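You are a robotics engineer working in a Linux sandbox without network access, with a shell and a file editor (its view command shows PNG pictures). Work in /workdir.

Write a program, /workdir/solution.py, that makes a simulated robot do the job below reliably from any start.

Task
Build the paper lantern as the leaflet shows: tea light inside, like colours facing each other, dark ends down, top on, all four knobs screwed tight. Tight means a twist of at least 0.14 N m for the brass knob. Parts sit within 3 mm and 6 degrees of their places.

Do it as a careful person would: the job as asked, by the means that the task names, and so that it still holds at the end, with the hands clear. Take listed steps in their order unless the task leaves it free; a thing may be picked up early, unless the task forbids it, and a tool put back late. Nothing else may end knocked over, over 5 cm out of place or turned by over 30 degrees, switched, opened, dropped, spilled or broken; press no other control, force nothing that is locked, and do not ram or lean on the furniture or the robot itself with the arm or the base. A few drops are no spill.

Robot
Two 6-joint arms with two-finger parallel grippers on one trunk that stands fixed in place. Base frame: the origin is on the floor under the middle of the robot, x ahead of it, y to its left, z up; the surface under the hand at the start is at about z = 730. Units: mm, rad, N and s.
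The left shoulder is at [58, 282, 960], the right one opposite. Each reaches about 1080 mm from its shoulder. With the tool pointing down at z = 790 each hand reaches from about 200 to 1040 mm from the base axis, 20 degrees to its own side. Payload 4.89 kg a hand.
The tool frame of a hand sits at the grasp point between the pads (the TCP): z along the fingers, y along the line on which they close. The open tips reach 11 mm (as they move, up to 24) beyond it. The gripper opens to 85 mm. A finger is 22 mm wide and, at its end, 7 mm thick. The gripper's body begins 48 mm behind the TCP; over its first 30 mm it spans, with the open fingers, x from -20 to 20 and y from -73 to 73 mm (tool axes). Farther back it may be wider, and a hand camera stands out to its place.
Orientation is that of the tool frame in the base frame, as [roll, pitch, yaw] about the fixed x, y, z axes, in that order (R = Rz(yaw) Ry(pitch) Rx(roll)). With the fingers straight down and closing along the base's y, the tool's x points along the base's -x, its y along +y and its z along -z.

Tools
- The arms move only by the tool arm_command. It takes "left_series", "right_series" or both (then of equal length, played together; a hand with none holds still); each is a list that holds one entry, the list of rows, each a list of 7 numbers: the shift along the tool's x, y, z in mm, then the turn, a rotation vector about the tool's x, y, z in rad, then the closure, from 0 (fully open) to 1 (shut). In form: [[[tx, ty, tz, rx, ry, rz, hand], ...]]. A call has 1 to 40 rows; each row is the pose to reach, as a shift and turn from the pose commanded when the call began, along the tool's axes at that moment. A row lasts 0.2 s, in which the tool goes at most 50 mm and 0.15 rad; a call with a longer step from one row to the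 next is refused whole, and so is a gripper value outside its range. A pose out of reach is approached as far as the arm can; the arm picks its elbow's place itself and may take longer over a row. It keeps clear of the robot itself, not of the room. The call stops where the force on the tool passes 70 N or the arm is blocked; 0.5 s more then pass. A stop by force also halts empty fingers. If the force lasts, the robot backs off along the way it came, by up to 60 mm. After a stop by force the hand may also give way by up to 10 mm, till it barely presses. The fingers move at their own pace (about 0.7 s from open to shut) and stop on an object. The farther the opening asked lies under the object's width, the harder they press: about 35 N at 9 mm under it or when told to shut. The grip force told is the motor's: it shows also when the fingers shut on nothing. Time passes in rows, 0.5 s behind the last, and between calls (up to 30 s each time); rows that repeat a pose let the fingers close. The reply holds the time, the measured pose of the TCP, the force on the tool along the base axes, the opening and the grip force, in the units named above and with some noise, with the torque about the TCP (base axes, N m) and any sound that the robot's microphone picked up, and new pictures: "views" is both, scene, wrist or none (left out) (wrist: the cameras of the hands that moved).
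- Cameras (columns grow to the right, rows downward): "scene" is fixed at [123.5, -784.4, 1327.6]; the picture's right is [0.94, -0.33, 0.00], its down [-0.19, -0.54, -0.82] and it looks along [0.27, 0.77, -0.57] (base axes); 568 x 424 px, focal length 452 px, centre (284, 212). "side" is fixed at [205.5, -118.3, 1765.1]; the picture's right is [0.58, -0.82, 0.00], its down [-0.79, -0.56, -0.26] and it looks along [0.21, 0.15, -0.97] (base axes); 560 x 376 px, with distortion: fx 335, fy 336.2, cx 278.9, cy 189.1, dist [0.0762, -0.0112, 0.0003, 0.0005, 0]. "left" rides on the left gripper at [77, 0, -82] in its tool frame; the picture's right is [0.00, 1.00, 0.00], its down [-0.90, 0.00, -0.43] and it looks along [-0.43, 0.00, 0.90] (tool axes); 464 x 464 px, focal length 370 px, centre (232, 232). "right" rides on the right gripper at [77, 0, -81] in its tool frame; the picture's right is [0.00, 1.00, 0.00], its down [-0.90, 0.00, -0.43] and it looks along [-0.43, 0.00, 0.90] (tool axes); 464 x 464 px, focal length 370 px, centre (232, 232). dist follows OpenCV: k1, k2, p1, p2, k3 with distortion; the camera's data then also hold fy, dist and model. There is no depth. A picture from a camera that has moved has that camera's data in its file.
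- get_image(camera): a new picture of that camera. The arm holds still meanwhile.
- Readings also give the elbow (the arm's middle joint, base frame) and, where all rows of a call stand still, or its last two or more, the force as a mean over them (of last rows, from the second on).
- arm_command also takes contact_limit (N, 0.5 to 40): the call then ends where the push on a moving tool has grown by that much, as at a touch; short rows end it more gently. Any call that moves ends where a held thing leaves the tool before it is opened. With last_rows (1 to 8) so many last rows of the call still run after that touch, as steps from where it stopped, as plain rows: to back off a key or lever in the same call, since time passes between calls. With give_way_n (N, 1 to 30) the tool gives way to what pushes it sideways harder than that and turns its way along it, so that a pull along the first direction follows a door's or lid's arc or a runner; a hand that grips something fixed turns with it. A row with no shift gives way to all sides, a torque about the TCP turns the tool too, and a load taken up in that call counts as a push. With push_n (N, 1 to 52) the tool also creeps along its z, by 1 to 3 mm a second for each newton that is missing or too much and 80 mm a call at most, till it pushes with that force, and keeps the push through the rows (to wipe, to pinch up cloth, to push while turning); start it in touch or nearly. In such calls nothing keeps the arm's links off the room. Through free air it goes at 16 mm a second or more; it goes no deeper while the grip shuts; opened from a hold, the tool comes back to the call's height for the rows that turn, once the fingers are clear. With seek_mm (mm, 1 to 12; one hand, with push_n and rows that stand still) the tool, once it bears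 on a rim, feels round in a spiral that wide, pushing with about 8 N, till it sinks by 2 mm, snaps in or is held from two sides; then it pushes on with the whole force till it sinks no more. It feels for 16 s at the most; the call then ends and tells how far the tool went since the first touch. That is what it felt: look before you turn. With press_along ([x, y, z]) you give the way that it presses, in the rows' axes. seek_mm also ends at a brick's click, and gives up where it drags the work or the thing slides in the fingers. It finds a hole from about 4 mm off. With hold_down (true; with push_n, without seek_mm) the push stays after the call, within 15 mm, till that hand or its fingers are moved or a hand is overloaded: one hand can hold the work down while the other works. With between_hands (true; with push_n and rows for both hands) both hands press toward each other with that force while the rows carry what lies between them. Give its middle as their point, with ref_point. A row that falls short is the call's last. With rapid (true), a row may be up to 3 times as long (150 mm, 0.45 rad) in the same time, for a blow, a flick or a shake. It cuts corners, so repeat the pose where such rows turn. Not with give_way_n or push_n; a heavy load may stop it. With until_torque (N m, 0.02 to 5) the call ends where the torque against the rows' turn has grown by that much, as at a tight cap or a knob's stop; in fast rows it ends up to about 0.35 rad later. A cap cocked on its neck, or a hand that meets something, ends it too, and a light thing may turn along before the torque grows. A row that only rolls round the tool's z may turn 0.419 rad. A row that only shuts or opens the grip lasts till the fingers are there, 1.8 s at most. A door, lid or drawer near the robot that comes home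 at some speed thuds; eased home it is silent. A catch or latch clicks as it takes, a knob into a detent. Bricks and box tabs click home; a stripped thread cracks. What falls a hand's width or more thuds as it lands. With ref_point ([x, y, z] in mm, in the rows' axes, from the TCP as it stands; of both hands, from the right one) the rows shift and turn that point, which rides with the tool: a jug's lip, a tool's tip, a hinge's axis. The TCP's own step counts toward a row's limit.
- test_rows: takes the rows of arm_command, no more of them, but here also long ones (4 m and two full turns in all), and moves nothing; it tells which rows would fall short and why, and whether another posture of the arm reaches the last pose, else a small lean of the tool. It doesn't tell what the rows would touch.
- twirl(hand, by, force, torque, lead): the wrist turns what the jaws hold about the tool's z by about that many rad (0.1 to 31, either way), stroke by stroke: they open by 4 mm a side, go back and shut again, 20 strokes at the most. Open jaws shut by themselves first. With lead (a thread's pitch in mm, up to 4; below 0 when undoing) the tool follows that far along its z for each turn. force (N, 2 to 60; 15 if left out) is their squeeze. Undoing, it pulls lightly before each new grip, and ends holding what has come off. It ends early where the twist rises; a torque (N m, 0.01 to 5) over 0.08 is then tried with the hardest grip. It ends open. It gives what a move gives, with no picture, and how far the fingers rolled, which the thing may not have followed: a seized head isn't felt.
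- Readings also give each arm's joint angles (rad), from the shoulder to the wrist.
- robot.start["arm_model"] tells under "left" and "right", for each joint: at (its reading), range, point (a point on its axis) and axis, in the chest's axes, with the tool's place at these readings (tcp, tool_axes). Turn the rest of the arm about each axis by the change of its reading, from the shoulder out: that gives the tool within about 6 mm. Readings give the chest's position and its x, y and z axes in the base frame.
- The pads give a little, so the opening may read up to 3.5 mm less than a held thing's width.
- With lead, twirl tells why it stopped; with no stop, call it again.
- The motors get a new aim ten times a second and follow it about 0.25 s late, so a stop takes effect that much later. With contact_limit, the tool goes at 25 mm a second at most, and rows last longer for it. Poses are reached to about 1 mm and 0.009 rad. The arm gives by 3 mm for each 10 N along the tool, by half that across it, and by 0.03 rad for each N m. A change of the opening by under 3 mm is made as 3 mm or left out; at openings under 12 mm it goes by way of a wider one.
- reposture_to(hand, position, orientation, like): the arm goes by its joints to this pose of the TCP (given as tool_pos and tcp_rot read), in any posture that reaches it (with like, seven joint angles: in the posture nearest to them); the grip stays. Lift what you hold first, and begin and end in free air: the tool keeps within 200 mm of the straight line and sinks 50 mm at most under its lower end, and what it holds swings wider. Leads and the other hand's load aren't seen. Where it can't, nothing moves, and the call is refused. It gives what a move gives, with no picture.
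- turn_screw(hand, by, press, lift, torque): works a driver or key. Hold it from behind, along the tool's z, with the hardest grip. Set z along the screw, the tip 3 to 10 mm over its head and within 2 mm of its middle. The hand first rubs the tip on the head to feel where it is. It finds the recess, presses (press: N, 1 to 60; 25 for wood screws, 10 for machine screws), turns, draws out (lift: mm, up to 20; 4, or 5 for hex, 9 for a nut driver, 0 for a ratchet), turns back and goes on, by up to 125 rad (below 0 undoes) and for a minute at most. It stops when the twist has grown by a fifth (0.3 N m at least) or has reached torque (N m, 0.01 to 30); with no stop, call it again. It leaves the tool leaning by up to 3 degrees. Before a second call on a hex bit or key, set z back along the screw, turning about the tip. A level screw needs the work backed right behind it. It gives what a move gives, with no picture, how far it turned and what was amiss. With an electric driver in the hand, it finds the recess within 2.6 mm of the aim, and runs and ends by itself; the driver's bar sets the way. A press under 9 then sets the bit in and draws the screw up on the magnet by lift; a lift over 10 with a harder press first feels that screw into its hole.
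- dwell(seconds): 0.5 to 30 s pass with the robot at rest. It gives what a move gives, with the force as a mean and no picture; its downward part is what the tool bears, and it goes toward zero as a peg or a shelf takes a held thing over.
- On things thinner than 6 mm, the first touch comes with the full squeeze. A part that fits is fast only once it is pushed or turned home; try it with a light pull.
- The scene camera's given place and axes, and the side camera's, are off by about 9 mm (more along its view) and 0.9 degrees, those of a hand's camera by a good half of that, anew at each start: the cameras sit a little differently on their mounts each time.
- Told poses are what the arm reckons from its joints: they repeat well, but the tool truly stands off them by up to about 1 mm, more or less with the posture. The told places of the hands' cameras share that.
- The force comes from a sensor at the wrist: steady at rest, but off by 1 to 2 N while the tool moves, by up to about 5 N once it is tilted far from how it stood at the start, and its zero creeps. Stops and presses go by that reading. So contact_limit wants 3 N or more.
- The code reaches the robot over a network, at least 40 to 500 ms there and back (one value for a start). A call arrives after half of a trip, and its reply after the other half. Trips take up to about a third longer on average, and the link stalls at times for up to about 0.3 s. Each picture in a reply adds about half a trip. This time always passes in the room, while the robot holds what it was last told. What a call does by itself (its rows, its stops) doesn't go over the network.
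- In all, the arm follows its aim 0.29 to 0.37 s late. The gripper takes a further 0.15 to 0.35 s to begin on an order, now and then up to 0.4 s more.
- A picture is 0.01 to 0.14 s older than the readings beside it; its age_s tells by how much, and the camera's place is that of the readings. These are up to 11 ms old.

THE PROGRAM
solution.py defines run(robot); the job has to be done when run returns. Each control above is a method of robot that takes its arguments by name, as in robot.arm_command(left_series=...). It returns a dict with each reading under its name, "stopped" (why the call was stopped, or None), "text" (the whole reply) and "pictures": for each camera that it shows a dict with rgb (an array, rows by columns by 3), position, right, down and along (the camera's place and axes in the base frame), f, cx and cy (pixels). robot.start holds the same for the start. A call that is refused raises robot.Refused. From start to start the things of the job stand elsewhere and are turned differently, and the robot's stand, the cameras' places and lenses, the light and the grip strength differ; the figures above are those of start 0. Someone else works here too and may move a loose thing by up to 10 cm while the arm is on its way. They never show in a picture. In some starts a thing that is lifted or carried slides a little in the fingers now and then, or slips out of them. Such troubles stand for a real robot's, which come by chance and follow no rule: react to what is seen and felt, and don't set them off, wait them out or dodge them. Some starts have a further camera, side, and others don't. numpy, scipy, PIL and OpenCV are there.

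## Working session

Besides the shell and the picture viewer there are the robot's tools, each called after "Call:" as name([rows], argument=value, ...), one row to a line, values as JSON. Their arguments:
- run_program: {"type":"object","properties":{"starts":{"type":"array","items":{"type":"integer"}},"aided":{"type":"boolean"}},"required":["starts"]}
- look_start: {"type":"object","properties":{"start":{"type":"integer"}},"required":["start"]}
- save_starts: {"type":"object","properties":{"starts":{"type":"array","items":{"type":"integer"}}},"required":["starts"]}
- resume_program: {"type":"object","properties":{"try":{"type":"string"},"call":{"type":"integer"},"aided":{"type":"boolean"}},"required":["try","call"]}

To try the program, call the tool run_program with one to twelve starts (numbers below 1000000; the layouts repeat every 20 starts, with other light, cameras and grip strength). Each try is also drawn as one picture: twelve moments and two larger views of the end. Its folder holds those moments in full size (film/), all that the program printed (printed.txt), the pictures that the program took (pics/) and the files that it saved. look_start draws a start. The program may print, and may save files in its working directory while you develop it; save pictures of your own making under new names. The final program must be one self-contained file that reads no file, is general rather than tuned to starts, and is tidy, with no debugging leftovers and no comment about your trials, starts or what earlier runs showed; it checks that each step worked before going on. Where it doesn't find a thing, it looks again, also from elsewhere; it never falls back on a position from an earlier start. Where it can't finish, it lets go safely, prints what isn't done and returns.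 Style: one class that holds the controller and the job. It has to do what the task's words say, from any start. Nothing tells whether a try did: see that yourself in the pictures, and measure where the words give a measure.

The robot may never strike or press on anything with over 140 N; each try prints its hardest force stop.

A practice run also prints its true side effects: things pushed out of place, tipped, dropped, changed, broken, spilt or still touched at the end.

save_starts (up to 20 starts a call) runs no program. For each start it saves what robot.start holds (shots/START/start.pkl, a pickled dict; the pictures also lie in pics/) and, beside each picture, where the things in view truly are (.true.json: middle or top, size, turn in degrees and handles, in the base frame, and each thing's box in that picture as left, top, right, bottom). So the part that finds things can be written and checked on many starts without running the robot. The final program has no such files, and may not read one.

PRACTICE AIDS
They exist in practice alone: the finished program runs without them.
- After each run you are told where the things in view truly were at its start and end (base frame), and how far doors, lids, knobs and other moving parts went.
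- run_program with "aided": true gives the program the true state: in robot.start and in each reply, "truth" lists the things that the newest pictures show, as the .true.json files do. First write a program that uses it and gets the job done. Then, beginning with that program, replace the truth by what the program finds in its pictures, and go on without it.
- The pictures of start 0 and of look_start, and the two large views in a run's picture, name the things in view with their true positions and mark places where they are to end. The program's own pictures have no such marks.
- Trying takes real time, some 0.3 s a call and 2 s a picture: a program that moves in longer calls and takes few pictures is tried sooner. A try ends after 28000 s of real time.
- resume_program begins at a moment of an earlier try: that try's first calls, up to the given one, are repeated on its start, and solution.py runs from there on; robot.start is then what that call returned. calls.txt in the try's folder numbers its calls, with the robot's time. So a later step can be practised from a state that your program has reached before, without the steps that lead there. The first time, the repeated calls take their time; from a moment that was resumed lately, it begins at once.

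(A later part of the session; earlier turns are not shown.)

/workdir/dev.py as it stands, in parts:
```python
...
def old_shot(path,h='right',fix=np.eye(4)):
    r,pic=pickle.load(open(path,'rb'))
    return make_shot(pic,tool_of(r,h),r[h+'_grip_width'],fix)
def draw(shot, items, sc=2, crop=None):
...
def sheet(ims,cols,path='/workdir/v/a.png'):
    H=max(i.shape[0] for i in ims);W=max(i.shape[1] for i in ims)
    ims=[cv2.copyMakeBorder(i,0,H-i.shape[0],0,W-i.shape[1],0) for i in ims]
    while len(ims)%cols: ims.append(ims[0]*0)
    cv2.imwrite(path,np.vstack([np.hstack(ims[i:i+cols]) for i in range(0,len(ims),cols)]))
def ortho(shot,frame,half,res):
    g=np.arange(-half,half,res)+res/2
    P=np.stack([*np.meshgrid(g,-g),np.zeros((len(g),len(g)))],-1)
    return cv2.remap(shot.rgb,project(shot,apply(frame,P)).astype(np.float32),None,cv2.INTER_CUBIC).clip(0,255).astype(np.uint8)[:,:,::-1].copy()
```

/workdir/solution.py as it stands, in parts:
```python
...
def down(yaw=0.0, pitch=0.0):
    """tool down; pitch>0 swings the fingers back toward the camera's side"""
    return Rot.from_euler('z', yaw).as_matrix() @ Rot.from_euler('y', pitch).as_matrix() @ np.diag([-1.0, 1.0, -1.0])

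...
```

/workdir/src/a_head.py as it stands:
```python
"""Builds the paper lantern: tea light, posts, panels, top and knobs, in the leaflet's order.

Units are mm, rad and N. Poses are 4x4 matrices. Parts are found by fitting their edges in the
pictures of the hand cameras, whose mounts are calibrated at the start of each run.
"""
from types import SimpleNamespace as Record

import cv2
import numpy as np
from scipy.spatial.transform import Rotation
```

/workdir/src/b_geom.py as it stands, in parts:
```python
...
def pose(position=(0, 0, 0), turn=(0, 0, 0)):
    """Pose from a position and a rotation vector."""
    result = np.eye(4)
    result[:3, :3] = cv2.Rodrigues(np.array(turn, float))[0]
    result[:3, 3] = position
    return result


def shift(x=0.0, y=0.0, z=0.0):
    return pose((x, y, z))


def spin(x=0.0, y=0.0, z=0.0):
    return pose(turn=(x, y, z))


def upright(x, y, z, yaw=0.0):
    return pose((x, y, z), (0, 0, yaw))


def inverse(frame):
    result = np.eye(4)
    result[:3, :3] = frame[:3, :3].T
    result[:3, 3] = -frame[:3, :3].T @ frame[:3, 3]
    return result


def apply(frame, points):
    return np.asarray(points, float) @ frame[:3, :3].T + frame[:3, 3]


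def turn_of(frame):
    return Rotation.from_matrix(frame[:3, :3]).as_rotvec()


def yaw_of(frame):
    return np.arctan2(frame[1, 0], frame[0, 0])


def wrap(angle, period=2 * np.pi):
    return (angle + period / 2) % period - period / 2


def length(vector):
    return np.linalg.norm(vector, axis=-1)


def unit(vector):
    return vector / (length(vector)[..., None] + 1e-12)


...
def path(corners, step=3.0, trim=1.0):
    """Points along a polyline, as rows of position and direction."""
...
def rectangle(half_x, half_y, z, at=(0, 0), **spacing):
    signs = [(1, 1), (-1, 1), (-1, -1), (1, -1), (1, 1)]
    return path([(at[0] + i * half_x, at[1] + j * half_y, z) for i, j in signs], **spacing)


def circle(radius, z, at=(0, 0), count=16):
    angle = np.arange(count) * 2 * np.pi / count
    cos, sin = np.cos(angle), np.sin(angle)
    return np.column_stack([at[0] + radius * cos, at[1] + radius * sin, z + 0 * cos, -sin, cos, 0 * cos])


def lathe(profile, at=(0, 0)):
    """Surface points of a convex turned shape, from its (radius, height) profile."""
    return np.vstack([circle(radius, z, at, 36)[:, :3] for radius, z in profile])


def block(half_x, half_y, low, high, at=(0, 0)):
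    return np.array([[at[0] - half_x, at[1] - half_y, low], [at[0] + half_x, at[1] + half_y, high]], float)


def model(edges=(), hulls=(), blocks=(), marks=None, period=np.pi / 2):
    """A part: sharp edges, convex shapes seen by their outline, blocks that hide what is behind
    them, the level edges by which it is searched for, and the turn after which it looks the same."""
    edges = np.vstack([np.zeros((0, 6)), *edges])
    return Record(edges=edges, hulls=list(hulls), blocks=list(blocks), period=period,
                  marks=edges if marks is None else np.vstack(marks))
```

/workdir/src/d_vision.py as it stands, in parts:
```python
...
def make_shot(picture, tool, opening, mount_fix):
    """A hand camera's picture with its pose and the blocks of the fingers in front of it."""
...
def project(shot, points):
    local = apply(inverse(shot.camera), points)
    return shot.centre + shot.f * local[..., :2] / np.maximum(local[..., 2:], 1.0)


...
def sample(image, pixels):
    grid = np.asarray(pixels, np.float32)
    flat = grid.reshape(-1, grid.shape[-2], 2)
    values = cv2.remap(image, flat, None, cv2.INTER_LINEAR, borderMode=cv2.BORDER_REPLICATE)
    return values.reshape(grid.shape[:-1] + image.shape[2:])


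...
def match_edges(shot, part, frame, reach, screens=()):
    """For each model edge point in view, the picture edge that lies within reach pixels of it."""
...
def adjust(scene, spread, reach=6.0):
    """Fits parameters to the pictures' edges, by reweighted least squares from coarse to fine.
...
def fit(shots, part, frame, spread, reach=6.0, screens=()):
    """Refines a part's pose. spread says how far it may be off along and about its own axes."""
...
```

View /workdir/v/a.png

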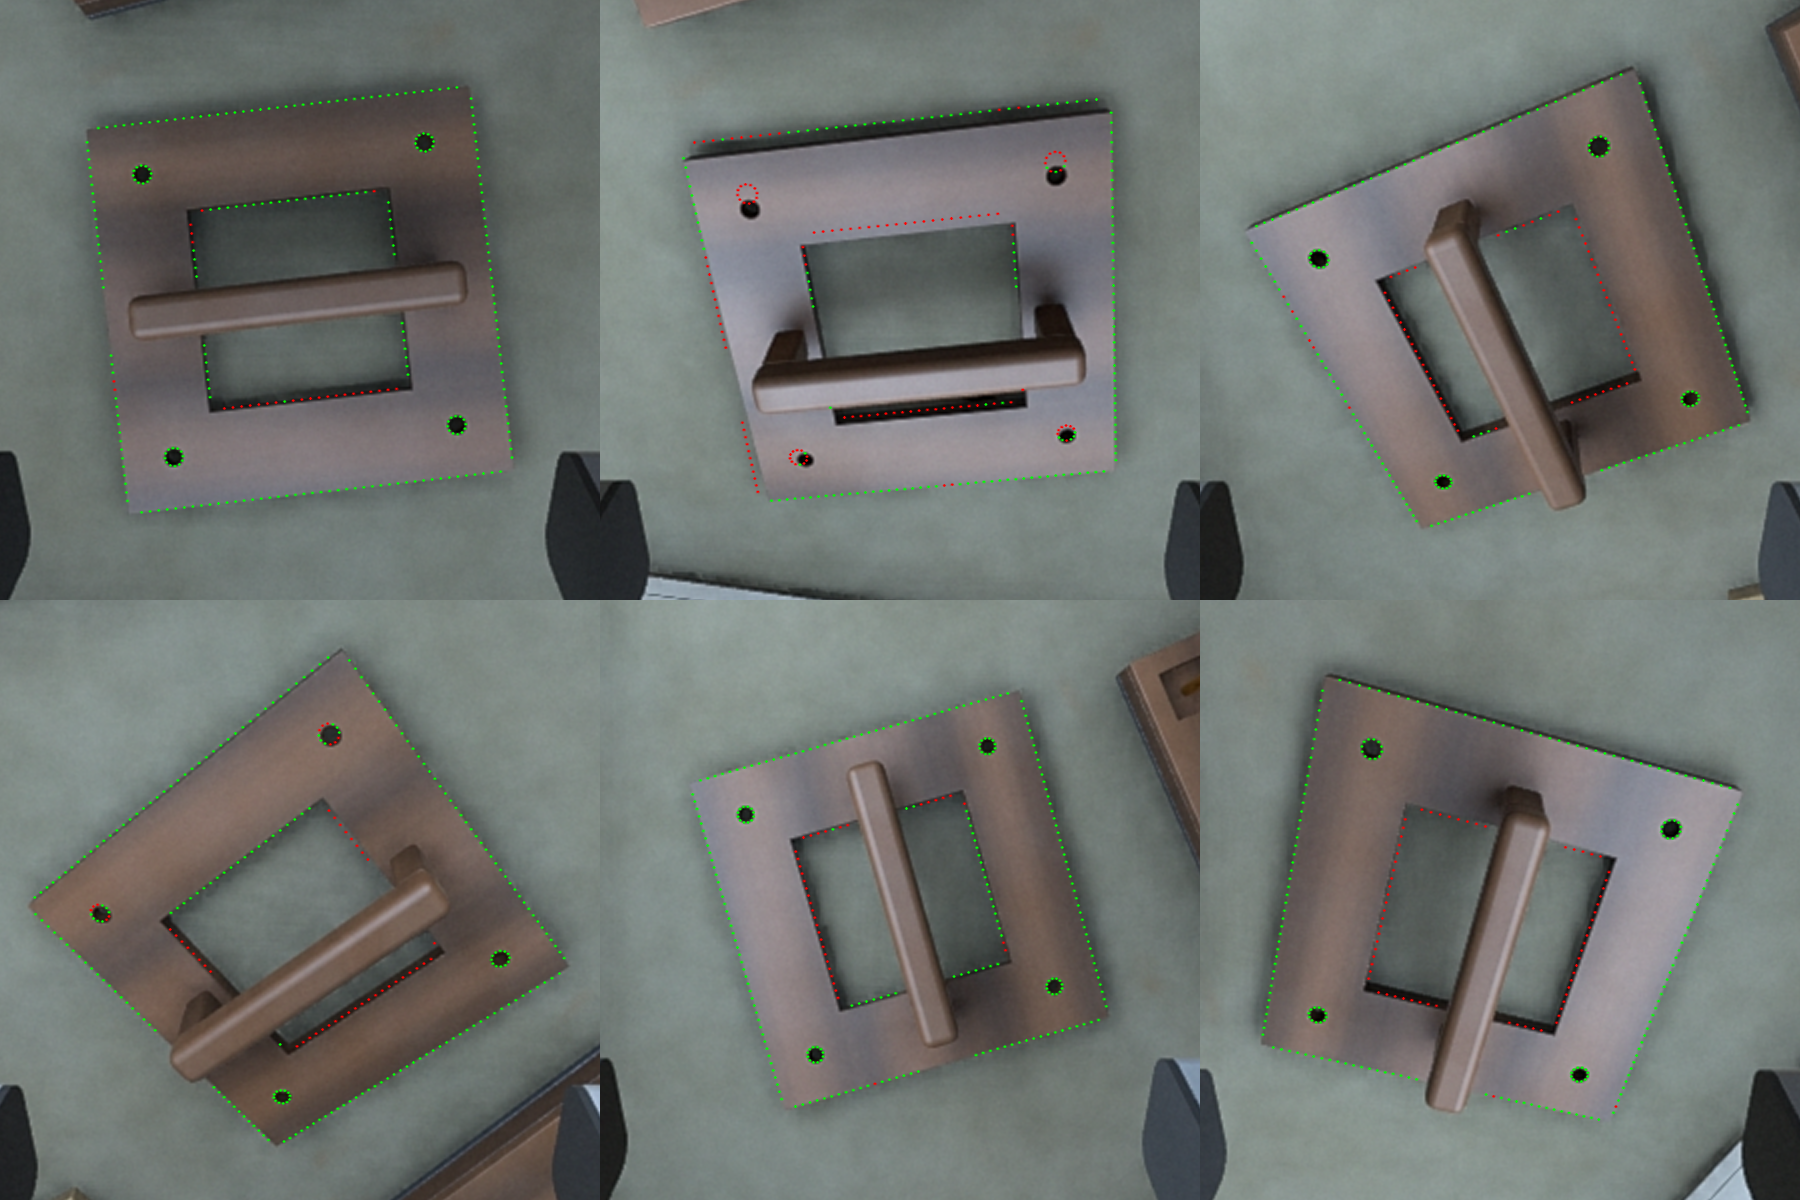

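```bash
cd /workdir; sed -i 's/^from scipy.spatial.transform import Rotation/from scipy import fft\nfrom scipy.spatial.transform import Rotation/' src/a_head.py; cat >> src/d_vision.py <<'EOF'

def level_grid(middle, half, cell, z):
    """Points of a square level grid, as rows (y) by columns (x) by 3."""
    steps = np.arange(-round(half / cell), round(half / cell) + 1) * cell
    x, y = np.meshgrid(middle[0] + steps, middle[1] + steps)
    return np.stack([x, y, np.full_like(x, z)], -1)


def edge_field(shot, grid):
    """Edge strength (0 to 1) and doubled direction, as complex numbers, of the picture laid on a grid."""
    pixels = project(shot, grid)
    image = cv2.GaussianBlur(sample(shot.image, pixels), (0, 0), 0.6)
    scale = 8 * (cv2.blur(image[..., 0], (7, 7)) + 25)[..., None]
    slope = cv2.Sobel(image, cv2.CV_32F, 1, 0) / scale + 1j * cv2.Sobel(image, cv2.CV_32F, 0, 1) / scale
    field = (slope ** 2).sum(-1)
    field /= np.abs(field) + 0.035 ** 2
    field *= np.all((pixels > 2) & (pixels < np.array(shot.rgb.shape[1::-1]) - 3), axis=-1)
    return field.astype(np.complex64)


def search(shot, part, z, middle, radius, yaw=0.0, swing=np.pi, count=4):
    """The likeliest level poses of a part at height z, within radius of middle and swing of yaw."""
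    size = length(part.marks[:, :2]).max()
    cell = max(length(shot.camera[:3, 3] - (*middle[:2], z + part.marks[:, 2].max())) / shot.f, size / 70, 0.5)
    levels = np.unique(part.marks[:, 2])
    grid = level_grid(middle, radius + size + 3 * cell, cell, z)
    shape = (fft.next_fast_len(len(grid)),) * 2
    spectra = [fft.fft2(edge_field(shot, grid + (0, 0, level)), shape) for level in levels]
    swing = min(swing, part.period / 2)
    turns = max(1, int(np.ceil(swing * size / cell)))
    best, best_yaw = np.full(grid.shape[:2], -1.0), np.zeros(grid.shape[:2])
    for angle in yaw + (2 * np.arange(turns) + 1 - turns) * swing / turns:
        turn = spin(z=angle)
        cells = np.round(apply(turn, part.marks[:, :3])[:, :2] / cell).astype(int)
        ways = apply(turn, part.marks[:, 3:])
        normals = -(ways[:, 0] + 1j * ways[:, 1]) ** 2
        total = 0
        for level, spectrum in zip(levels, spectra):
            on = part.marks[:, 2] == level
            stamp = np.zeros(shape, np.complex64)
            np.add.at(stamp, (cells[on, 1], cells[on, 0]), normals[on])
            total = total + spectrum * fft.fft2(stamp).conj()
        score = fft.ifft2(total).real[:len(grid), :len(grid)] / len(cells)
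        best_yaw[score > best] = angle
        best = np.maximum(best, score)
    best[length(grid[..., :2] - middle[:2]) > radius] = -1
    found = []
    while len(found) < count and best.max() > 0.12:
        at = np.unravel_index(best.argmax(), best.shape)
        found.append(Record(frame=upright(*grid[at], best_yaw[at]), score=best[at]))
        best[length(grid - grid[at]) < max(3 * cell, size / 12)] = -1
    return found

EOF
cat > g1.py <<'EOF'
from dev import *
from copy import copy
def C(p): return [(p,p),(-p,p),(-p,-p),(p,-p)]
def top(th=7,w=36,r=3.2,out=68,hl=51,hw=7,hz=43):
    e=[rectangle(out,out,th,trim=3),rectangle(w,w,th,trim=3)]+[circle(r,th,c,12) for c in C(50)]
    e+=[path([(-45,s*hw,hz),(45,s*hw,hz)]) for s in (1,-1)]
    return model(e,blocks=[block(hl,hw-1.5,33,hz),block(6,6,th,33,(44,0)),block(6,6,th,33,(-44,0))],period=np.pi)
def base(th=16,s=10,r=20,out=68,rr=2.5,tip=145):
    e=[rectangle(out,out,th,trim=3),circle(r,th,count=32)]+[rectangle(s,s,th,c,step=4,trim=1.5) for c in C(50)]
    return model(e,hulls=[lathe([(rr,th),(rr,tip-1),(rr-1,tip)],c) for c in C(50)],blocks=[block(1.7,1.7,th,tip-2,c) for c in C(50)])
def bundle(shots,mk,names,x0,F0,dv):
    fr=[]
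    for s in shots:
        t=time.time()
        c=search(s,mk(),730,F0[:3,3],25,yaw_of(F0),0.1)
        r=fit([s],mk(),c[0].frame,[3,3,3,.02,.02,.03],3.5)
        fr.append(r.frame)
        print('  ',[round(k.score,2) for k in c],r.frame[:3,3],turn_of(inverse(F0)@r.frame),round(r.support,2),round(time.time()-t,2))
    n=len(names)
    # geometry by alternating search on median residual
    from scipy.optimize import least_squares
    def scene(v):
        ss=[]
        for s in shots:
            s2=copy(s); s2.camera=s.told@fix0@pose(v[:3],v[3:6]); ss.append(s2)
        return [(s,mk(**geo),Fp@pose(v[6:9],(0,0,v[9])),()) for s in ss]
    # closed form start
    def res(v):
        X=pose(v[:3],v[3:6]); P=F0@pose(v[6:9],(0,0,v[9])); o=[]
        for s,f in zip(shots,fr):
            D=inverse(P)@s.told@X@inverse(s.told)@f
            o+=list(D[:3,3])+list(turn_of(D)*60)
        return o
    v=least_squares(res,np.zeros(10),loss='soft_l1').x
    fix0=pose(v[:3],v[3:6]); Fp=F0@pose(v[6:9],(0,0,v[9])); geo=dict(zip(names,x0))
    print('init',v)
    r=adjust(scene,[3,3,3,.01,.01,.01,3,3,3,.01],3.5); v=r.values
    fix=fix0@pose(v[:3],v[3:6]); P=Fp@pose(v[6:9],(0,0,v[9]))
    print('fix',fix[:3,3],turn_of(fix)*1000,'part',P[:3,3],np.degrees(yaw_of(P)),r.support,r.sigma)
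    for s in shots: s.camera=s.told@fix
    fr=[]
    for s in shots:
        r=fit([s],mk(),P,[2,2,2,.01,.01,.01],3.5); fr.append(r.frame)
        r3=fit([s],mk(),P,[2,2,0,0,0,.01],3.5)
        print('  ',r.values[:3],r.values[3:]*1000,round(r.support,2),'|',r3.values,round(r3.support,2))
    for nme,x,d in zip(names,x0,dv):
        out=[]
        for k in np.linspace(-d,d,9):
            m=mk(**{nme:x+k}); sc=0
            for s,f in zip(shots,fr):
                if nme in ('th','tip','hz'): f=fit([s],m,f,[2,2,2,.01,.01,.01],2).frame
                mm=match_edges(s,m,f,1.5); sc+=np.sum(mm.weight*np.exp(-(mm.offset/0.5)**2))
            out.append(f'{x+k:.2f}:{sc:.0f}')
        print(nme,*out)
    return fr,fix
if __name__=='__main__':
    shots=[old_shot(f'runs/004_start4/x_top{i}.pkl') for i in range(9)]
    fr,fix=bundle(shots,top,['w','r','out','hw','hz'],[36,3.2,68,7,43],upright(646,103,730,np.radians(-83)),[1,.8,1,2,4])
    a=ortho(shots[0],fr[0]@shift(z=7),75,0.25); a2=ortho(shots[0],fr[0]@shift(z=44),75,0.25)
    shots=[old_shot(f'runs/004_start4/x_base{i}.pkl') for i in range(8)]
    fr,fix=bundle(shots,base,['th','s','r','out','rr'],[16,10,20,68,2.5],upright(463,75,730,np.radians(-75)),[4,1,1,1,.8])
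    b=ortho(shots[0],fr[0]@shift(z=16),75,0.25)
    sheet([a,a2,b]+[draw(shots[i],[(base(),fr[i])],1.8,600) for i in (1,4,7)],3)
EOF
python3 g1.py
```

```text
   [np.float64(0.73), np.float64(0.39), np.float64(0.36), np.float64(0.31)] [651.497  99.499 726.736] [ 0.005 -0.002 -0.007] 0.96 0.03
   [np.float64(0.78), np.float64(0.42), np.float64(0.41), np.float64(0.39)] [652.502  99.342 729.12 ] [ 0.01  -0.004 -0.008] 0.87 0.03
   [np.float64(0.76), np.float64(0.4), np.float64(0.39), np.float64(0.36)] [651.15  108.416 728.878] [ 0.007  0.01  -0.008] 0.86 0.03
   [np.float64(0.79), np.float64(0.41), np.float64(0.39), np.float64(0.37)] [643.216 109.29  730.429] [-0.012 -0.005 -0.004] 0.84 0.03
   [np.float64(0.74), np.float64(0.37), np.float64(0.36), np.float64(0.32)] [650.279 108.395 726.569] [ 0.     0.007 -0.008] 0.94 0.03
   [np.float64(0.76), np.float64(0.41), np.float64(0.36), np.float64(0.36)] [645.292  95.755 729.001] [ 0.005 -0.011 -0.007] 0.94 0.03
   [np.float64(0.76), np.float64(0.39), np.float64(0.37), np.float64(0.32)] [644.805  96.486 727.005] [-0.002 -0.008 -0.007] 0.97 0.03
   [np.float64(0.79), np.float64(0.43), np.float64(0.39), np.float64(0.38)] [638.956 100.667 729.203] [-0.009 -0.009 -0.007] 0.86 0.03
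   [np.float64(0.73), np.float64(0.56), np.float64(0.4), np.float64(0.39)] [653.086 100.353 730.674] [ 0.008 -0.001 -0.008] 0.82 0.03
init [ 3.712 -3.152 -3.235  0.009 -0.001 -0.001 -0.039  0.105 -0.202 -0.007]
fix [ 3.61  -3.521 -3.271] [ 7.569 -0.183  3.686] part [645.966 103.059 729.867] -83.62582195164111 0.88989204 [0.3   0.253 0.138 0.001 0.001 0.003 0.027 0.026 0.118 0.004]
   [ 0.019 -0.03   0.078] [-2.053 -1.563 -0.119] 0.96 | [ 0.032 -0.007 -0.   ] 0.96
   [ 0.186  0.094 -0.204] [ 2.519 -1.558 -0.473] 0.87 | [ 0.167  0.001 -0.   ] 0.88
   [-0.12   0.048 -0.441] [ 2.482  3.617 -0.42 ] 0.86 | [ 0.038 -0.014 -0.   ] 0.86
   [0.2   0.791 0.974] [-7.016 -8.03   2.686] 0.85 | [-0.049 -0.018 -0.   ] 0.82
   [-0.03  -0.062 -0.252] [-1.792  0.787 -0.191] 0.94 | [-0.039 -0.044 -0.   ] 0.94
   [ 0.105  0.232 -0.046] [ 3.561 -3.624  0.507] 0.94 | [0.057 0.227 0.   ] 0.94
   [-0.056 -0.013  0.031] [-3.578 -1.298 -0.149] 0.97 | [-0.046  0.017  0.   ] 0.96
   [-0.086 -0.119 -0.134] [-2.763 -4.057 -0.143] 0.86 | [-0.115 -0.082 -0.001] 0.86
   [-0.107  0.034 -0.371] [0.999 0.387 0.404] 0.83 | [-0.113 -0.232  0.   ] 0.81
w 35.00:1958 35.25:1934 35.50:2017 35.75:2252 36.00:2444 36.25:2293 36.50:2032 36.75:1906 37.00:1875
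r 2.40:2198 2.60:2278 2.80:2396 3.00:2483 3.20:2444 3.40:2300 3.60:2189 3.80:2144 4.00:2132
out 67.00:1182 67.25:1229 67.50:1449 67.75:2034 68.00:2444 68.25:2061 68.50:1479 68.75:1250 69.00:1240
hw 5.00:2318 5.50:2477 6.00:2275 6.50:2271 7.00:2444 7.50:2239 8.00:2213 8.50:2201 9.00:2200
hz 39.00:2420 40.00:2434 41.00:2425 42.00:2458 43.00:2445 44.00:2408 45.00:2411 46.00:2410 47.00:2410
   [np.float64(0.76), np.float64(0.46), np.float64(0.45), np.float64(0.33)] [469.132  72.015 730.716] [ 0.007 -0.002  0.001] 0.87 0.03
   [np.float64(0.7), np.float64(0.43), np.float64(0.4), np.float64(0.37)] [470.368  71.827 732.572] [ 0.012 -0.002  0.001] 0.86 0.03
   [np.float64(0.71), np.float64(0.48), np.float64(0.43), np.float64(0.33)] [467.505  80.784 734.126] [0.003 0.009 0.001] 0.9 0.03
   [np.float64(0.69), np.float64(0.36), np.float64(0.33), np.float64(0.32)] [458.342  80.808 734.434] [-0.007  0.006  0.001] 0.93 0.03
   [np.float64(0.73), np.float64(0.47), np.float64(0.45), np.float64(0.34)] [467.396  79.792 731.205] [0.003 0.006 0.001] 0.89 0.03
   [np.float64(0.71), np.float64(0.42), np.float64(0.4), np.float64(0.31)] [462.231  66.905 733.2  ] [ 0.001 -0.011  0.002] 0.86 0.03
   [np.float64(0.8), np.float64(0.46), np.float64(0.46), np.float64(0.36)] [461.69   67.41  731.078] [-0.    -0.009  0.002] 0.87 0.03
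   [np.float64(0.58), np.float64(0.39), np.float64(0.37), np.float64(0.32)] [470.846  71.781 734.808] [ 0.01  -0.002  0.   ] 0.88 0.03
init [ 3.522 -2.758 -4.059  0.01   0.     0.003  0.416 -0.026  4.806 -0.001]
fix [ 3.276 -2.944 -3.618] [ 9.525  1.157 -1.245] part [462.893  74.589 734.428] -74.84289135200687 0.89648116 [0.207 0.191 0.147 0.001 0.001 0.001 0.029 0.042 0.126 0.001]
   [-0.207  0.069  0.153] [-2.213  0.059 -0.533] 0.87 | [-0.202  0.105 -0.001] 0.89
   [ 0.011  0.192 -0.778] [2.029 0.252 0.223] 0.9 | [ 0.054 -0.108  0.   ] 0.91
   [ 0.067 -0.095  0.185] [-0.87  -0.122  0.405] 0.93 | [-0.009 -0.044  0.   ] 0.94
   [0.019 0.175 0.294] [ 0.022  0.005 -0.757] 0.93 | [-0.101  0.071 -0.001] 0.93
   [ 0.163 -0.044  0.071] [-1.653 -1.652 -0.082] 0.91 | [ 0.132 -0.025 -0.   ] 0.9
   [0.02  0.098 0.015] [ 0.254 -1.453  0.9  ] 0.85 | [-0.006  0.087  0.001] 0.85
   [ 0.124 -0.175  0.06 ] [-0.644  0.229  0.344] 0.88 | [ 0.133 -0.157  0.   ] 0.88
   [ 0.031  0.366 -0.401] [ 0.475 -0.512 -0.361] 0.91 | [ 0.018  0.072 -0.   ] 0.92
th 12.00:2459 13.00:2463 14.00:2453 15.00:2450 16.00:2452 17.00:2439 18.00:2440 19.00:2435 20.00:2446
s 9.00:2170 9.25:2230 9.50:2362 9.75:2474 10.00:2449 10.25:2316 10.50:2193 10.75:2145 11.00:2132
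r 19.00:2297 19.25:2307 19.50:2353 19.75:2419 20.00:2449 20.25:2413 20.50:2346 20.75:2298 21.00:2284
out 67.00:1355 67.25:1443 67.50:1720 67.75:2200 68.00:2449 68.25:2156 68.50:1681 68.75:1444 69.00:1365
rr 1.70:1813 1.90:2016 2.10:2434 2.30:2697 2.50:2449 2.70:2045 2.90:1801 3.10:1714 3.30:1692
```

View /workdir/v/a.png

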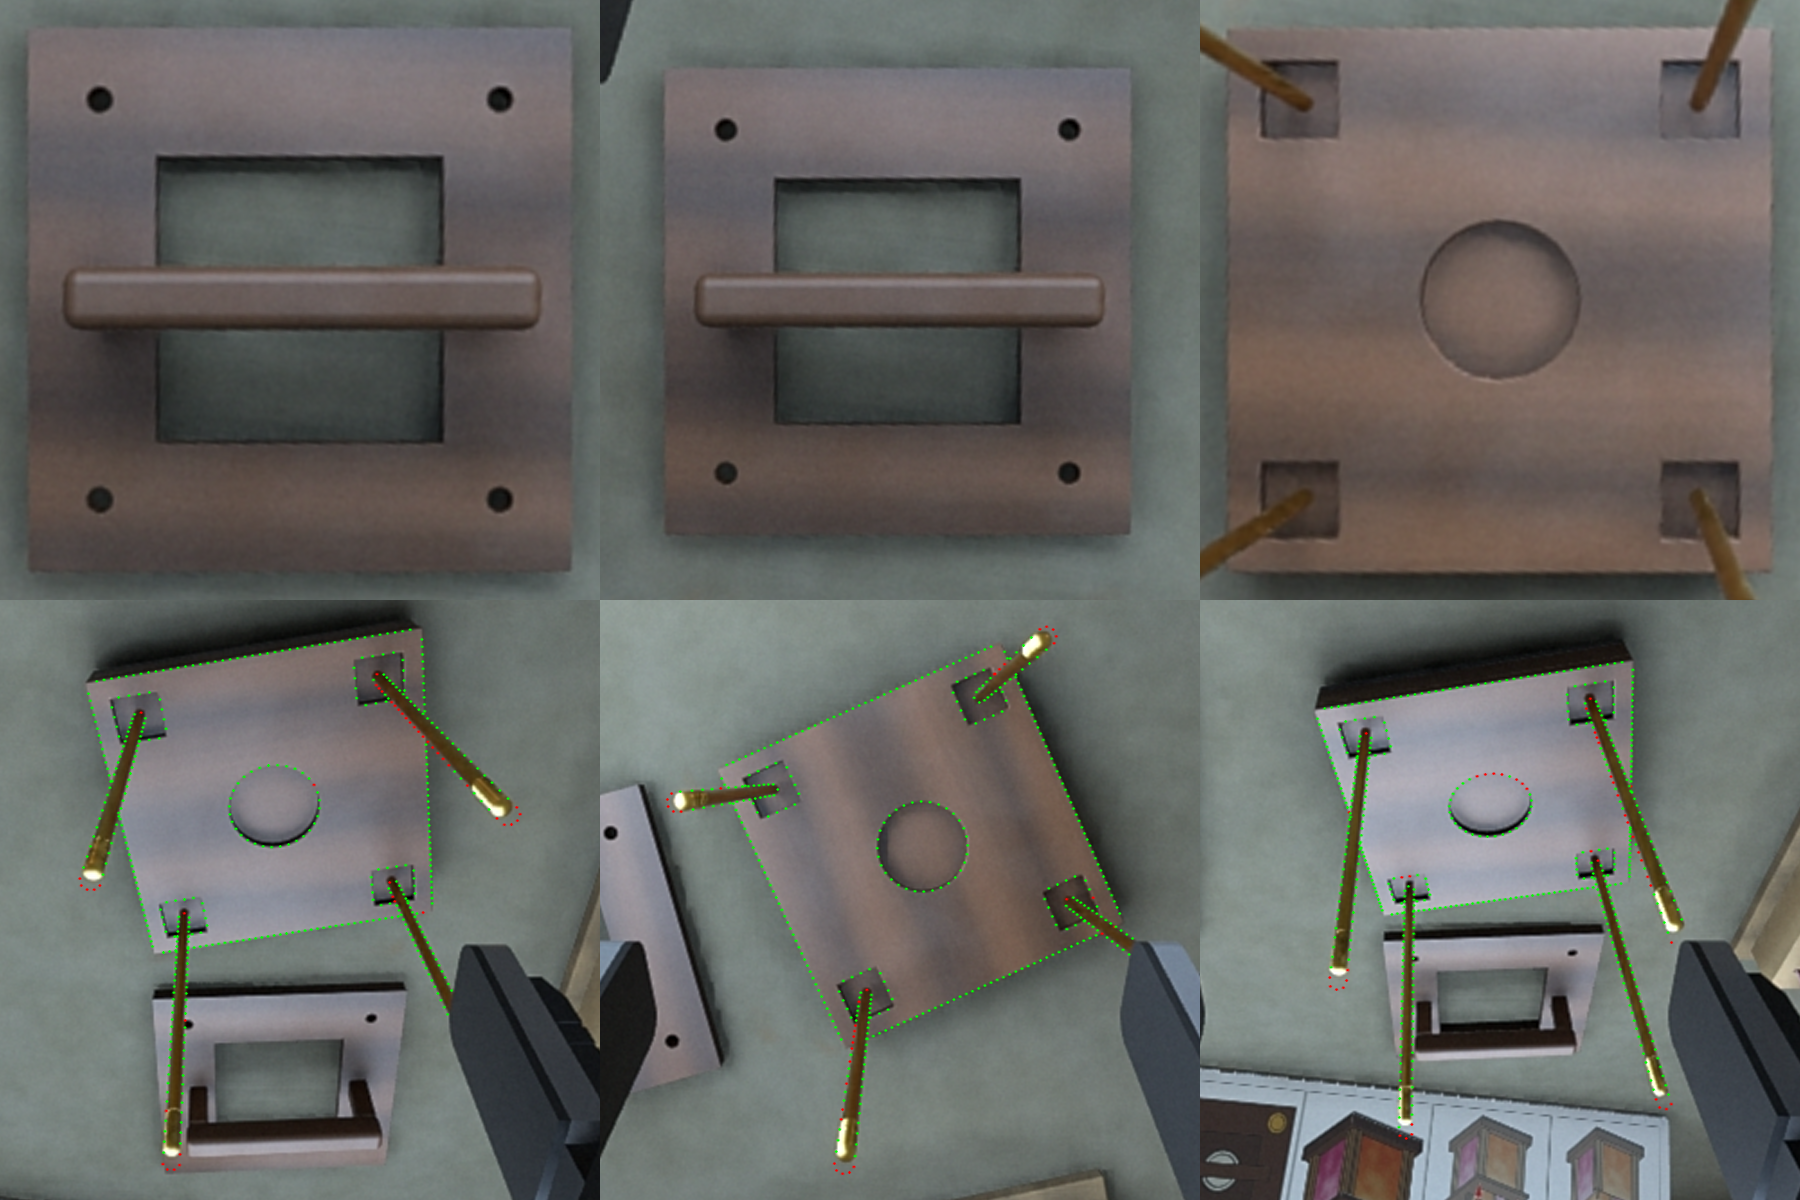

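```bash
cd /workdir; cat > g2.py <<'EOF'
from dev import *
fix=pose([3.4,-3.1,-3.5],np.array([8.9,0.7,0.3])/1000)
S=lambda n: old_shot(f'runs/004_start4/x_{n}.pkl',fix=fix)
def grid(im,half,res,step=1):
    n=im.shape[0]
    for k in np.arange(-half,half+.01,step):
        p=int(round((k+half)/res)); big=abs(k%5)<1e-6
        if big:
            ov=im.copy(); cv2.line(ov,(p,0),(p,n),(255,255,0),1); cv2.line(ov,(0,p),(n,p),(255,255,0),1); im[:]=cv2.addWeighted(ov,.35,im,.65,0)
        cv2.line(im,(p,0),(p,12 if big else 6),(0,255,255),1); cv2.line(im,(0,p),(12 if big else 6,p),(0,255,255),1)
    return im
def side(shot,p,half,res):
    # vertical plane through p facing the camera
    d=unit((shot.camera[:3,3]-p)*[1,1,0]); F=np.eye(4); F[:3,2]=d; F[:3,1]=[0,0,1]; F[:3,0]=np.cross([0,0,1],d); F[:3,3]=p
    return grid(ortho(shot,F,half,res),half,res)
ims=[]
ims.append(grid(ortho(S('post0'),upright(543.3,-257,848,np.radians(-96)),15,.05),15,.05))
ims.append(grid(ortho(S('post1'),upright(543.3,-257,848,np.radians(-96)),15,.05),15,.05))
ims.append(grid(ortho(S('lie0'),upright(636,-208,740.4,np.radians(104)),15,.05),15,.05))
ims.append(side(S('lie1'),np.array([649,-176,740.]),15,.05))
a=np.radians(-74.84); tip=np.array([462.9,74.6])+np.array([[np.cos(a),-np.sin(a)],[np.sin(a),np.cos(a)]])@[50,-50]
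ims.append(side(S('tip'),np.array([*tip,865.]),15,.05))
ims.append(side(S('tea0'),np.array([487,-175,755.]),30,.1))
sheet(ims,3)
EOF
python3 g2.py
```

```text
(no output)
```

View /workdir/v/a.png

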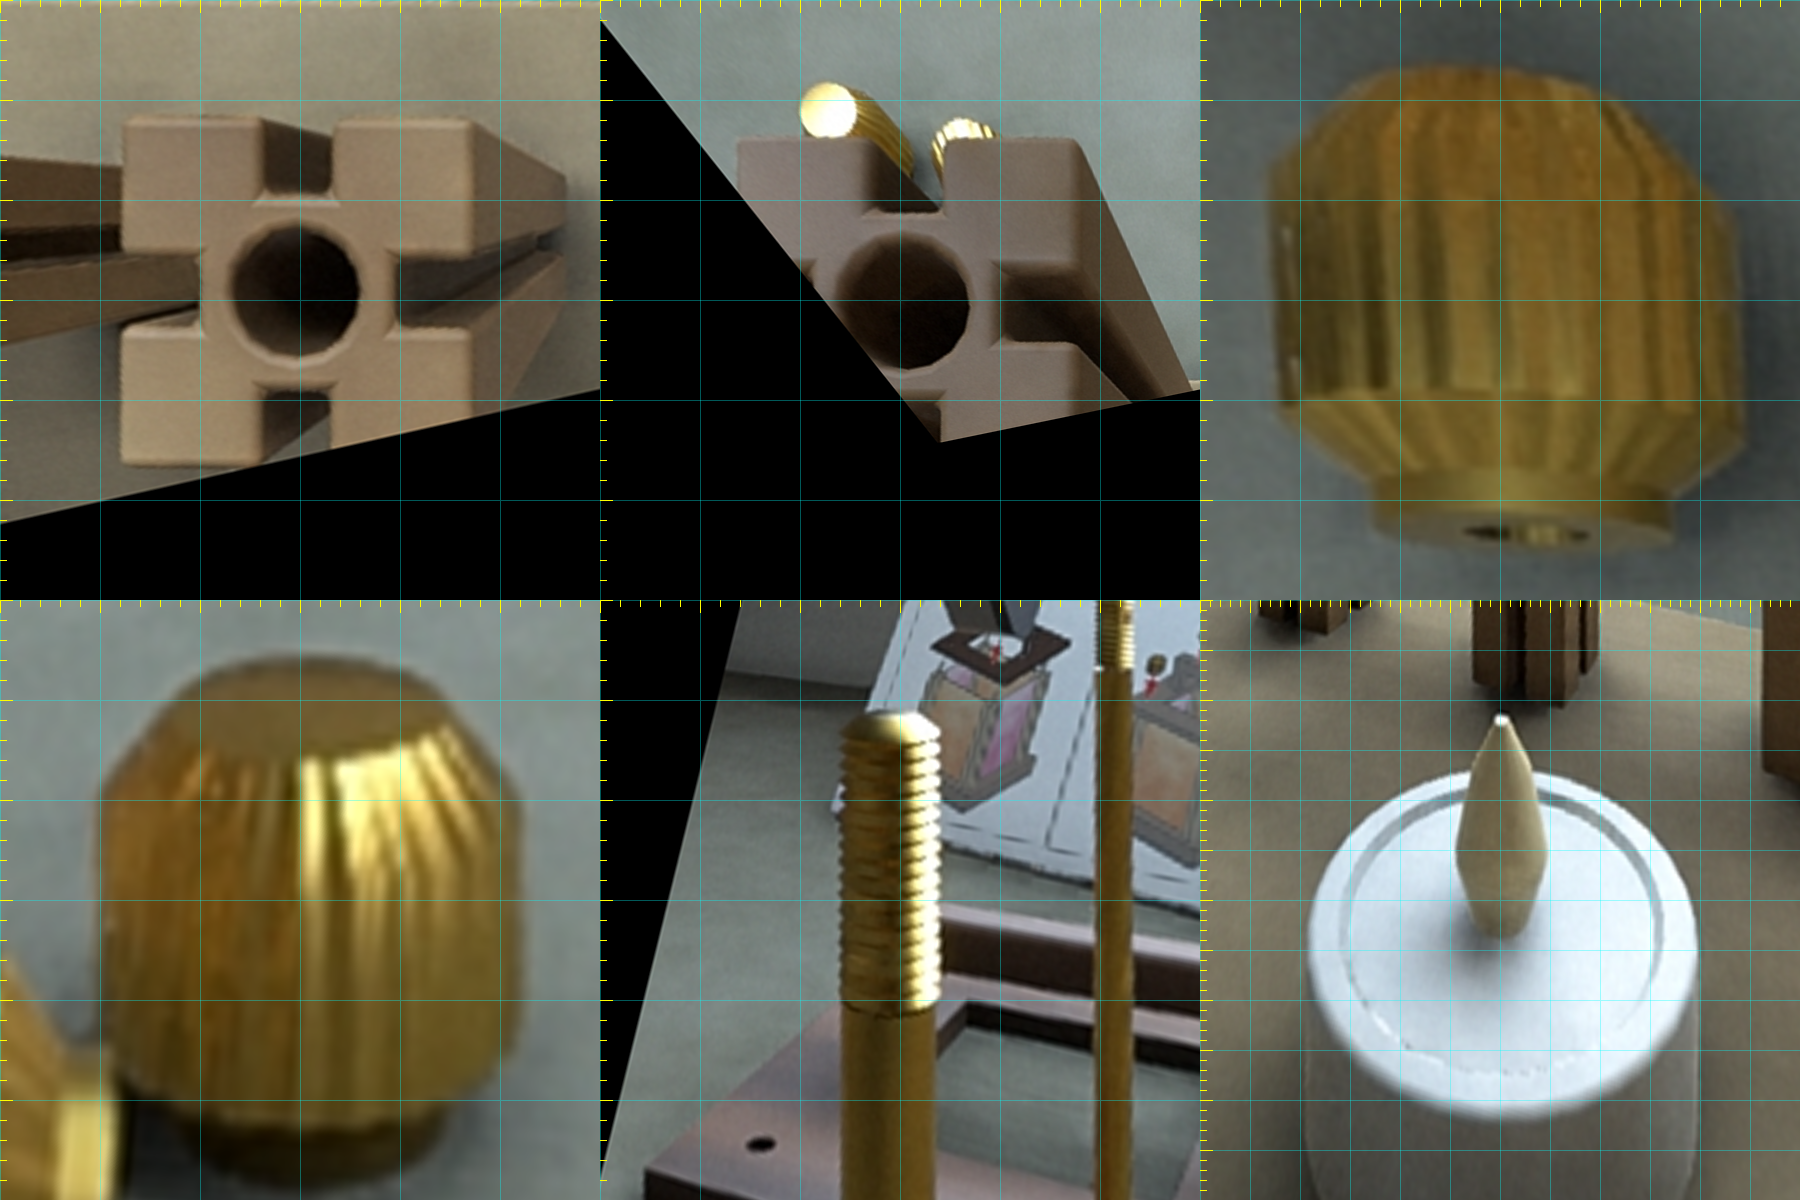

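```bash
cd /workdir; cat > src/c_parts.py <<'EOF'

# --------------------------------------------------------------------------------------- parts
# Each part's frame has its origin in the middle of its foot and z up.

HANDS = ("left", "right")
CORNERS = [(50, 50), (-50, 50), (-50, -50), (50, -50)]
BASE_HEIGHT, ROD_HEIGHT, SOCKET_FLOOR, RECESS_FLOOR = 20.0, 144.5, 17.0, 17.0
POST_HEIGHT, PANEL_HEIGHT, PLATE_HEIGHT, HANDLE_HEIGHT = 110.0, 104.0, 6.0, 46.0
LIGHT_HEIGHT, KNOB_HEIGHT, BOARD_HEIGHT, RACK_HEIGHT = 17.0, 21.5, 8.0, 36.0
WALL_HEIGHT = SOCKET_FLOOR + POST_HEIGHT
THREAD_PITCH = 0.8


def base_model():
    face = [rectangle(68, 68, BASE_HEIGHT, trim=3), circle(20, BASE_HEIGHT, count=32),
            *(rectangle(9.8, 9.8, BASE_HEIGHT, at, step=4, trim=1.5) for at in CORNERS)]
    rod = [(2.3, BASE_HEIGHT), (2.3, ROD_HEIGHT - 15), (2.5, ROD_HEIGHT - 1.3), (1.2, ROD_HEIGHT)]
    return model(face, [lathe(rod, at) for at in CORNERS],
                 [block(1.5, 1.5, BASE_HEIGHT, ROD_HEIGHT - 2, at) for at in CORNERS])


def post_model():
    quarter = [(9, 1.8), (9, 9), (1.8, 9), (1.8, 5), (-1.8, 5), (-1.8, 9)]
    ring = np.vstack([apply(spin(z=k * np.pi / 2), [(x, y, 0) for x, y in quarter[:-1]]) for k in range(4)])
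    ring = np.vstack([ring, ring[:1]])
    head = [path(ring + (0, 0, POST_HEIGHT), 1.5, 0.7), circle(3.25, POST_HEIGHT)]
    sides = [path([(x, y, 0), (x, y, POST_HEIGHT)], 6, 2) for x, y, _ in ring[:-1] if max(abs(x), abs(y)) > 8]
    blocks = [block(3.6, 3.6, 0, POST_HEIGHT, 0.108 * np.array(at)) for at in CORNERS]
    return model([*head, *sides, path(ring, 1.5, 0.7)], blocks=[*blocks, block(5, 5, 0, POST_HEIGHT)], marks=head)


def panel_model():
    head = [path([(-44, y, PANEL_HEIGHT), (44, y, PANEL_HEIGHT)], 2.5) for y in (-1, 1)]
    rest = [path([(-44, y, PANEL_HEIGHT), (-44, y, 0), (44, y, 0), (44, y, PANEL_HEIGHT)], 4) for y in (-1, 1)]
    ends = [path([(x, -1, z), (x, 1, z)], 0.3, 0.4) for x in (-44, 44) for z in (0, PANEL_HEIGHT)]
    return model([*head, *rest, *ends], blocks=[block(44, 1, 0, PANEL_HEIGHT)], marks=head, period=np.pi)


def top_model():
    face = [rectangle(68, 68, PLATE_HEIGHT, trim=3), rectangle(36, 36, PLATE_HEIGHT, trim=3),
            *(circle(3.05, PLATE_HEIGHT, at) for at in CORNERS)]
    bar = [(x, y, HANDLE_HEIGHT - 7 + z) for x in (-49, 49)
           for y, z in 4.6 * np.sign(circle(1, 0, count=24)[:, :2].round(6)) + 2.4 * circle(1, 0, count=24)[:, :2]]
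    blocks = [block(51, 6, HANDLE_HEIGHT - 13, HANDLE_HEIGHT - 1),
              *(block(7, 7, PLATE_HEIGHT, HANDLE_HEIGHT - 13, (x, 0)) for x in (-43, 43))]
    marks = [*face, rectangle(51, 7, HANDLE_HEIGHT - 4, trim=3)]
    return model(face, [np.array(bar)], blocks, marks, np.pi)


def light_model():
    rim = circle(19, LIGHT_HEIGHT, count=48)
    return model([rim], blocks=[block(13, 13, 0, LIGHT_HEIGHT), block(3, 3, 0, 34)], period=1e-3)


def knob_model():
    body = lathe([(7, 0), (10.5, 5.5), (10.5, 16.5), (6.8, KNOB_HEIGHT)])
    return model(hulls=[body], blocks=[block(6, 6, 4, 18)], marks=[circle(10.5, 14, count=24)], period=1e-3)


BASE, POST, PANEL, TOP = base_model(), post_model(), panel_model(), top_model()
LIGHT, KNOB = light_model(), knob_model()


# ------------------------------------------------------------------------------------ the hand

FULL_OPENING = 85.0
CAMERA_PLACE = (77.0, 0.0, -82.0)
CAMERA_LEAN = 0.445


def hand_down(x, y, z, yaw=0.0, lean=0.0):
    """A tool pose with the fingers down. At yaw 0 the camera is on the robot's side; a positive
    lean tips the wrist away from the camera's side."""
    return upright(x, y, z, yaw) @ spin(y=np.pi + lean)


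def hand_yaw(tool):
    return np.arctan2(-tool[0, 1], tool[1, 1])


def viewpoint(target, distance, yaw=0.0, lean=0.0):
    """The tool pose at which the hand's camera has target in the middle of its picture."""
    along = np.array([-np.sin(CAMERA_LEAN), 0, np.cos(CAMERA_LEAN)])
    return hand_down(*target, yaw, lean) @ shift(*(-distance * along - CAMERA_PLACE))


def tip_depth(opening):
    """How far the finger tips reach beyond the TCP."""
    return np.sqrt(57.0 ** 2 - (opening / 2 - 6.3) ** 2) - 33.0


def finger_blocks(opening):
    tip = tip_depth(opening)
    return [block(half_x, half_y, low, high, (0, side * (opening / 2 + half_y - 0.5)))
            for side in (-1, 1)
            for half_x, half_y, low, high in ((12, 4.5, tip - 39, tip + 1), (10, 8, tip - 39, tip - 5),
                                              (19, 16, -90, tip - 37))]

EOF
cat > src/f_ctl.py <<'EOF'

class LanternBuilder:
    """The controller of both arms, and the job."""

    def __init__(self, robot):
        self.robot = robot
        self.reply = robot.start
        self.aim = {hand: self.tool(hand) for hand in HANDS}
        self.closure = dict.fromkeys(HANDS, 0.0)
        self.mount_fix = {hand: np.eye(4) for hand in HANDS}
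        self.table = 730.0

    # ---------------------------------------------------------------------------------- moving

    def tool(self, hand):
        frame = shift(*self.reply[hand + "_tool_pos"])
        frame[:3, :3] = Rotation.from_euler("xyz", self.reply[hand + "_tcp_rot"]).as_matrix()
        return frame

    def opening(self, hand):
        return self.reply[hand + "_grip_width"]

    def rows(self, hand, goals, step):
        """Rows that lead in straight lines from the commanded pose through the goals."""
        start = last = self.aim[hand]
        frames = []
        for goal in goals:
            change = inverse(last) @ goal
            count = int(np.ceil(max(length(change[:3, 3]) / step, length(turn_of(change)) / 0.14, 1)))
            frames += [last @ pose(change[:3, 3] * k / count, turn_of(change) * k / count)
                       for k in range(1, count + 1)]
            last = goal
        return frames

    def as_series(self, hand, frames):
        changes = [inverse(self.aim[hand]) @ frame for frame in frames]
        return {hand + "_series": [[[*map(float, change[:3, 3]), *map(float, turn_of(change)), self.closure[hand]]
                                    for change in changes]]}

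    def drive(self, hand, *goals, step=45.0, rest=0, **options):
        """Moves the tool through the goals. Tells whether it got to the last one."""
        frames = self.rows(hand, goals, step)
        frames += frames[-1:] * rest
        for first in range(0, len(frames), 40):
            chunk = frames[first:first + 40]
            self.reply = self.robot.arm_command(**self.as_series(hand, chunk), **options)
            miss = inverse(chunk[-1]) @ self.tool(hand)
            if self.reply["stopped"] or "out of reach" in self.reply["text"]:
                self.aim[hand] = self.tool(hand)
                return False
            # The commanded pose isn't told; in free air the measured one scatters around it.
            share = 0.0 if "contact_limit" in options else 0.25
            self.aim[hand] = chunk[-1] @ pose(share * miss[:3, 3], share * turn_of(miss))
        return True

    def grip(self, hand, opening):
        self.closure[hand] = float(np.clip(1 - opening / FULL_OPENING, 0, 1))
        self.drive(hand, self.aim[hand], rest=2)

    def shoot(self, hand):
        picture = self.robot.get_image(camera=hand)["pictures"][hand]
        return make_shot(picture, self.tool(hand), self.opening(hand), self.mount_fix[hand])
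EOF
cat > devtail.py <<'EOF'

import pickle as _pk
class Dev(LanternBuilder):
    n_shot = 0
    tag = ''
    def shoot(self, hand):
        r = self.robot.get_image(camera=hand); picture = r["pictures"][hand]
        _pk.dump(dict(pic=picture, tool=self.tool(hand), opening=self.opening(hand), fix=self.mount_fix[hand], hand=hand, tag=self.tag, truth=r.get('truth')), open(f's{self.n_shot:03d}.pkl','wb'))
        self.n_shot += 1
        return make_shot(picture, self.tool(hand), self.opening(hand), self.mount_fix[hand])
EOF
cat > ex4.py <<'EOF'

def run(robot):
    c = Dev(robot)
    truth = {t['name']: t for t in robot.start['truth']}
    B = np.array([*truth['lantern base']['centre'][:2], 750.]); by = wrap(np.radians(truth['lantern base']['yaw']), np.pi/2)
    park = {'left': hand_down(480, 450, 1080), 'right': hand_down(480, -450, 1080)}
    c.drive('left', park['left'])
    for hand, spots in (('right', [(450,-300),(520,0)]), ('left', [(500,230),(520,0)])):
        for x, y in spots:
            ok = c.drive(hand, viewpoint((x,y,730), 470, 0, CAMERA_LEAN), rest=2); c.tag='survey'; c.shoot(hand); print(hand, x, y, ok)
        for yaw, lean, off in ((0,0.445,(0,0,0)),(1.5,0,(0,0,0)),(0,0,(0,70,0)),(0,-0.3,(0,0,0)),(0,0,(0,-70,0)),(-1.5,0,(0,0,0))):
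            ok = c.drive(hand, viewpoint(B+(0,0,30)+off, 290, yaw, lean), rest=2); c.tag='calib'; c.shoot(hand); print(hand, yaw, lean, ok)
        c.drive(hand, hand_down(*B[:2], 1000))
        names = ('grooved post','battery tea light','brass knob') if hand=='right' else ('orange paper panel','pink paper panel','lantern top')
        for n in names:
            if n not in truth: continue
            t = truth[n]; yaw = wrap(np.radians(t['yaw']), np.pi if hand=='left' else np.pi/2)
            if 'knob' in n: yaw = 0
            for z in ((930, 890) if 'p' in n[8:] and n!='lantern top' else (930,)):
                ok = c.drive(hand, hand_down(*t['centre'][:2], z, yaw), rest=2); c.tag=n; c.shoot(hand)
            c.drive(hand, shift(z=950-z) @ c.aim[hand])
        c.drive(hand, park[hand])
EOF
cat src/[a-f]_*.py devtail.py ex4.py > solution.py
```

```text
(no output)
```

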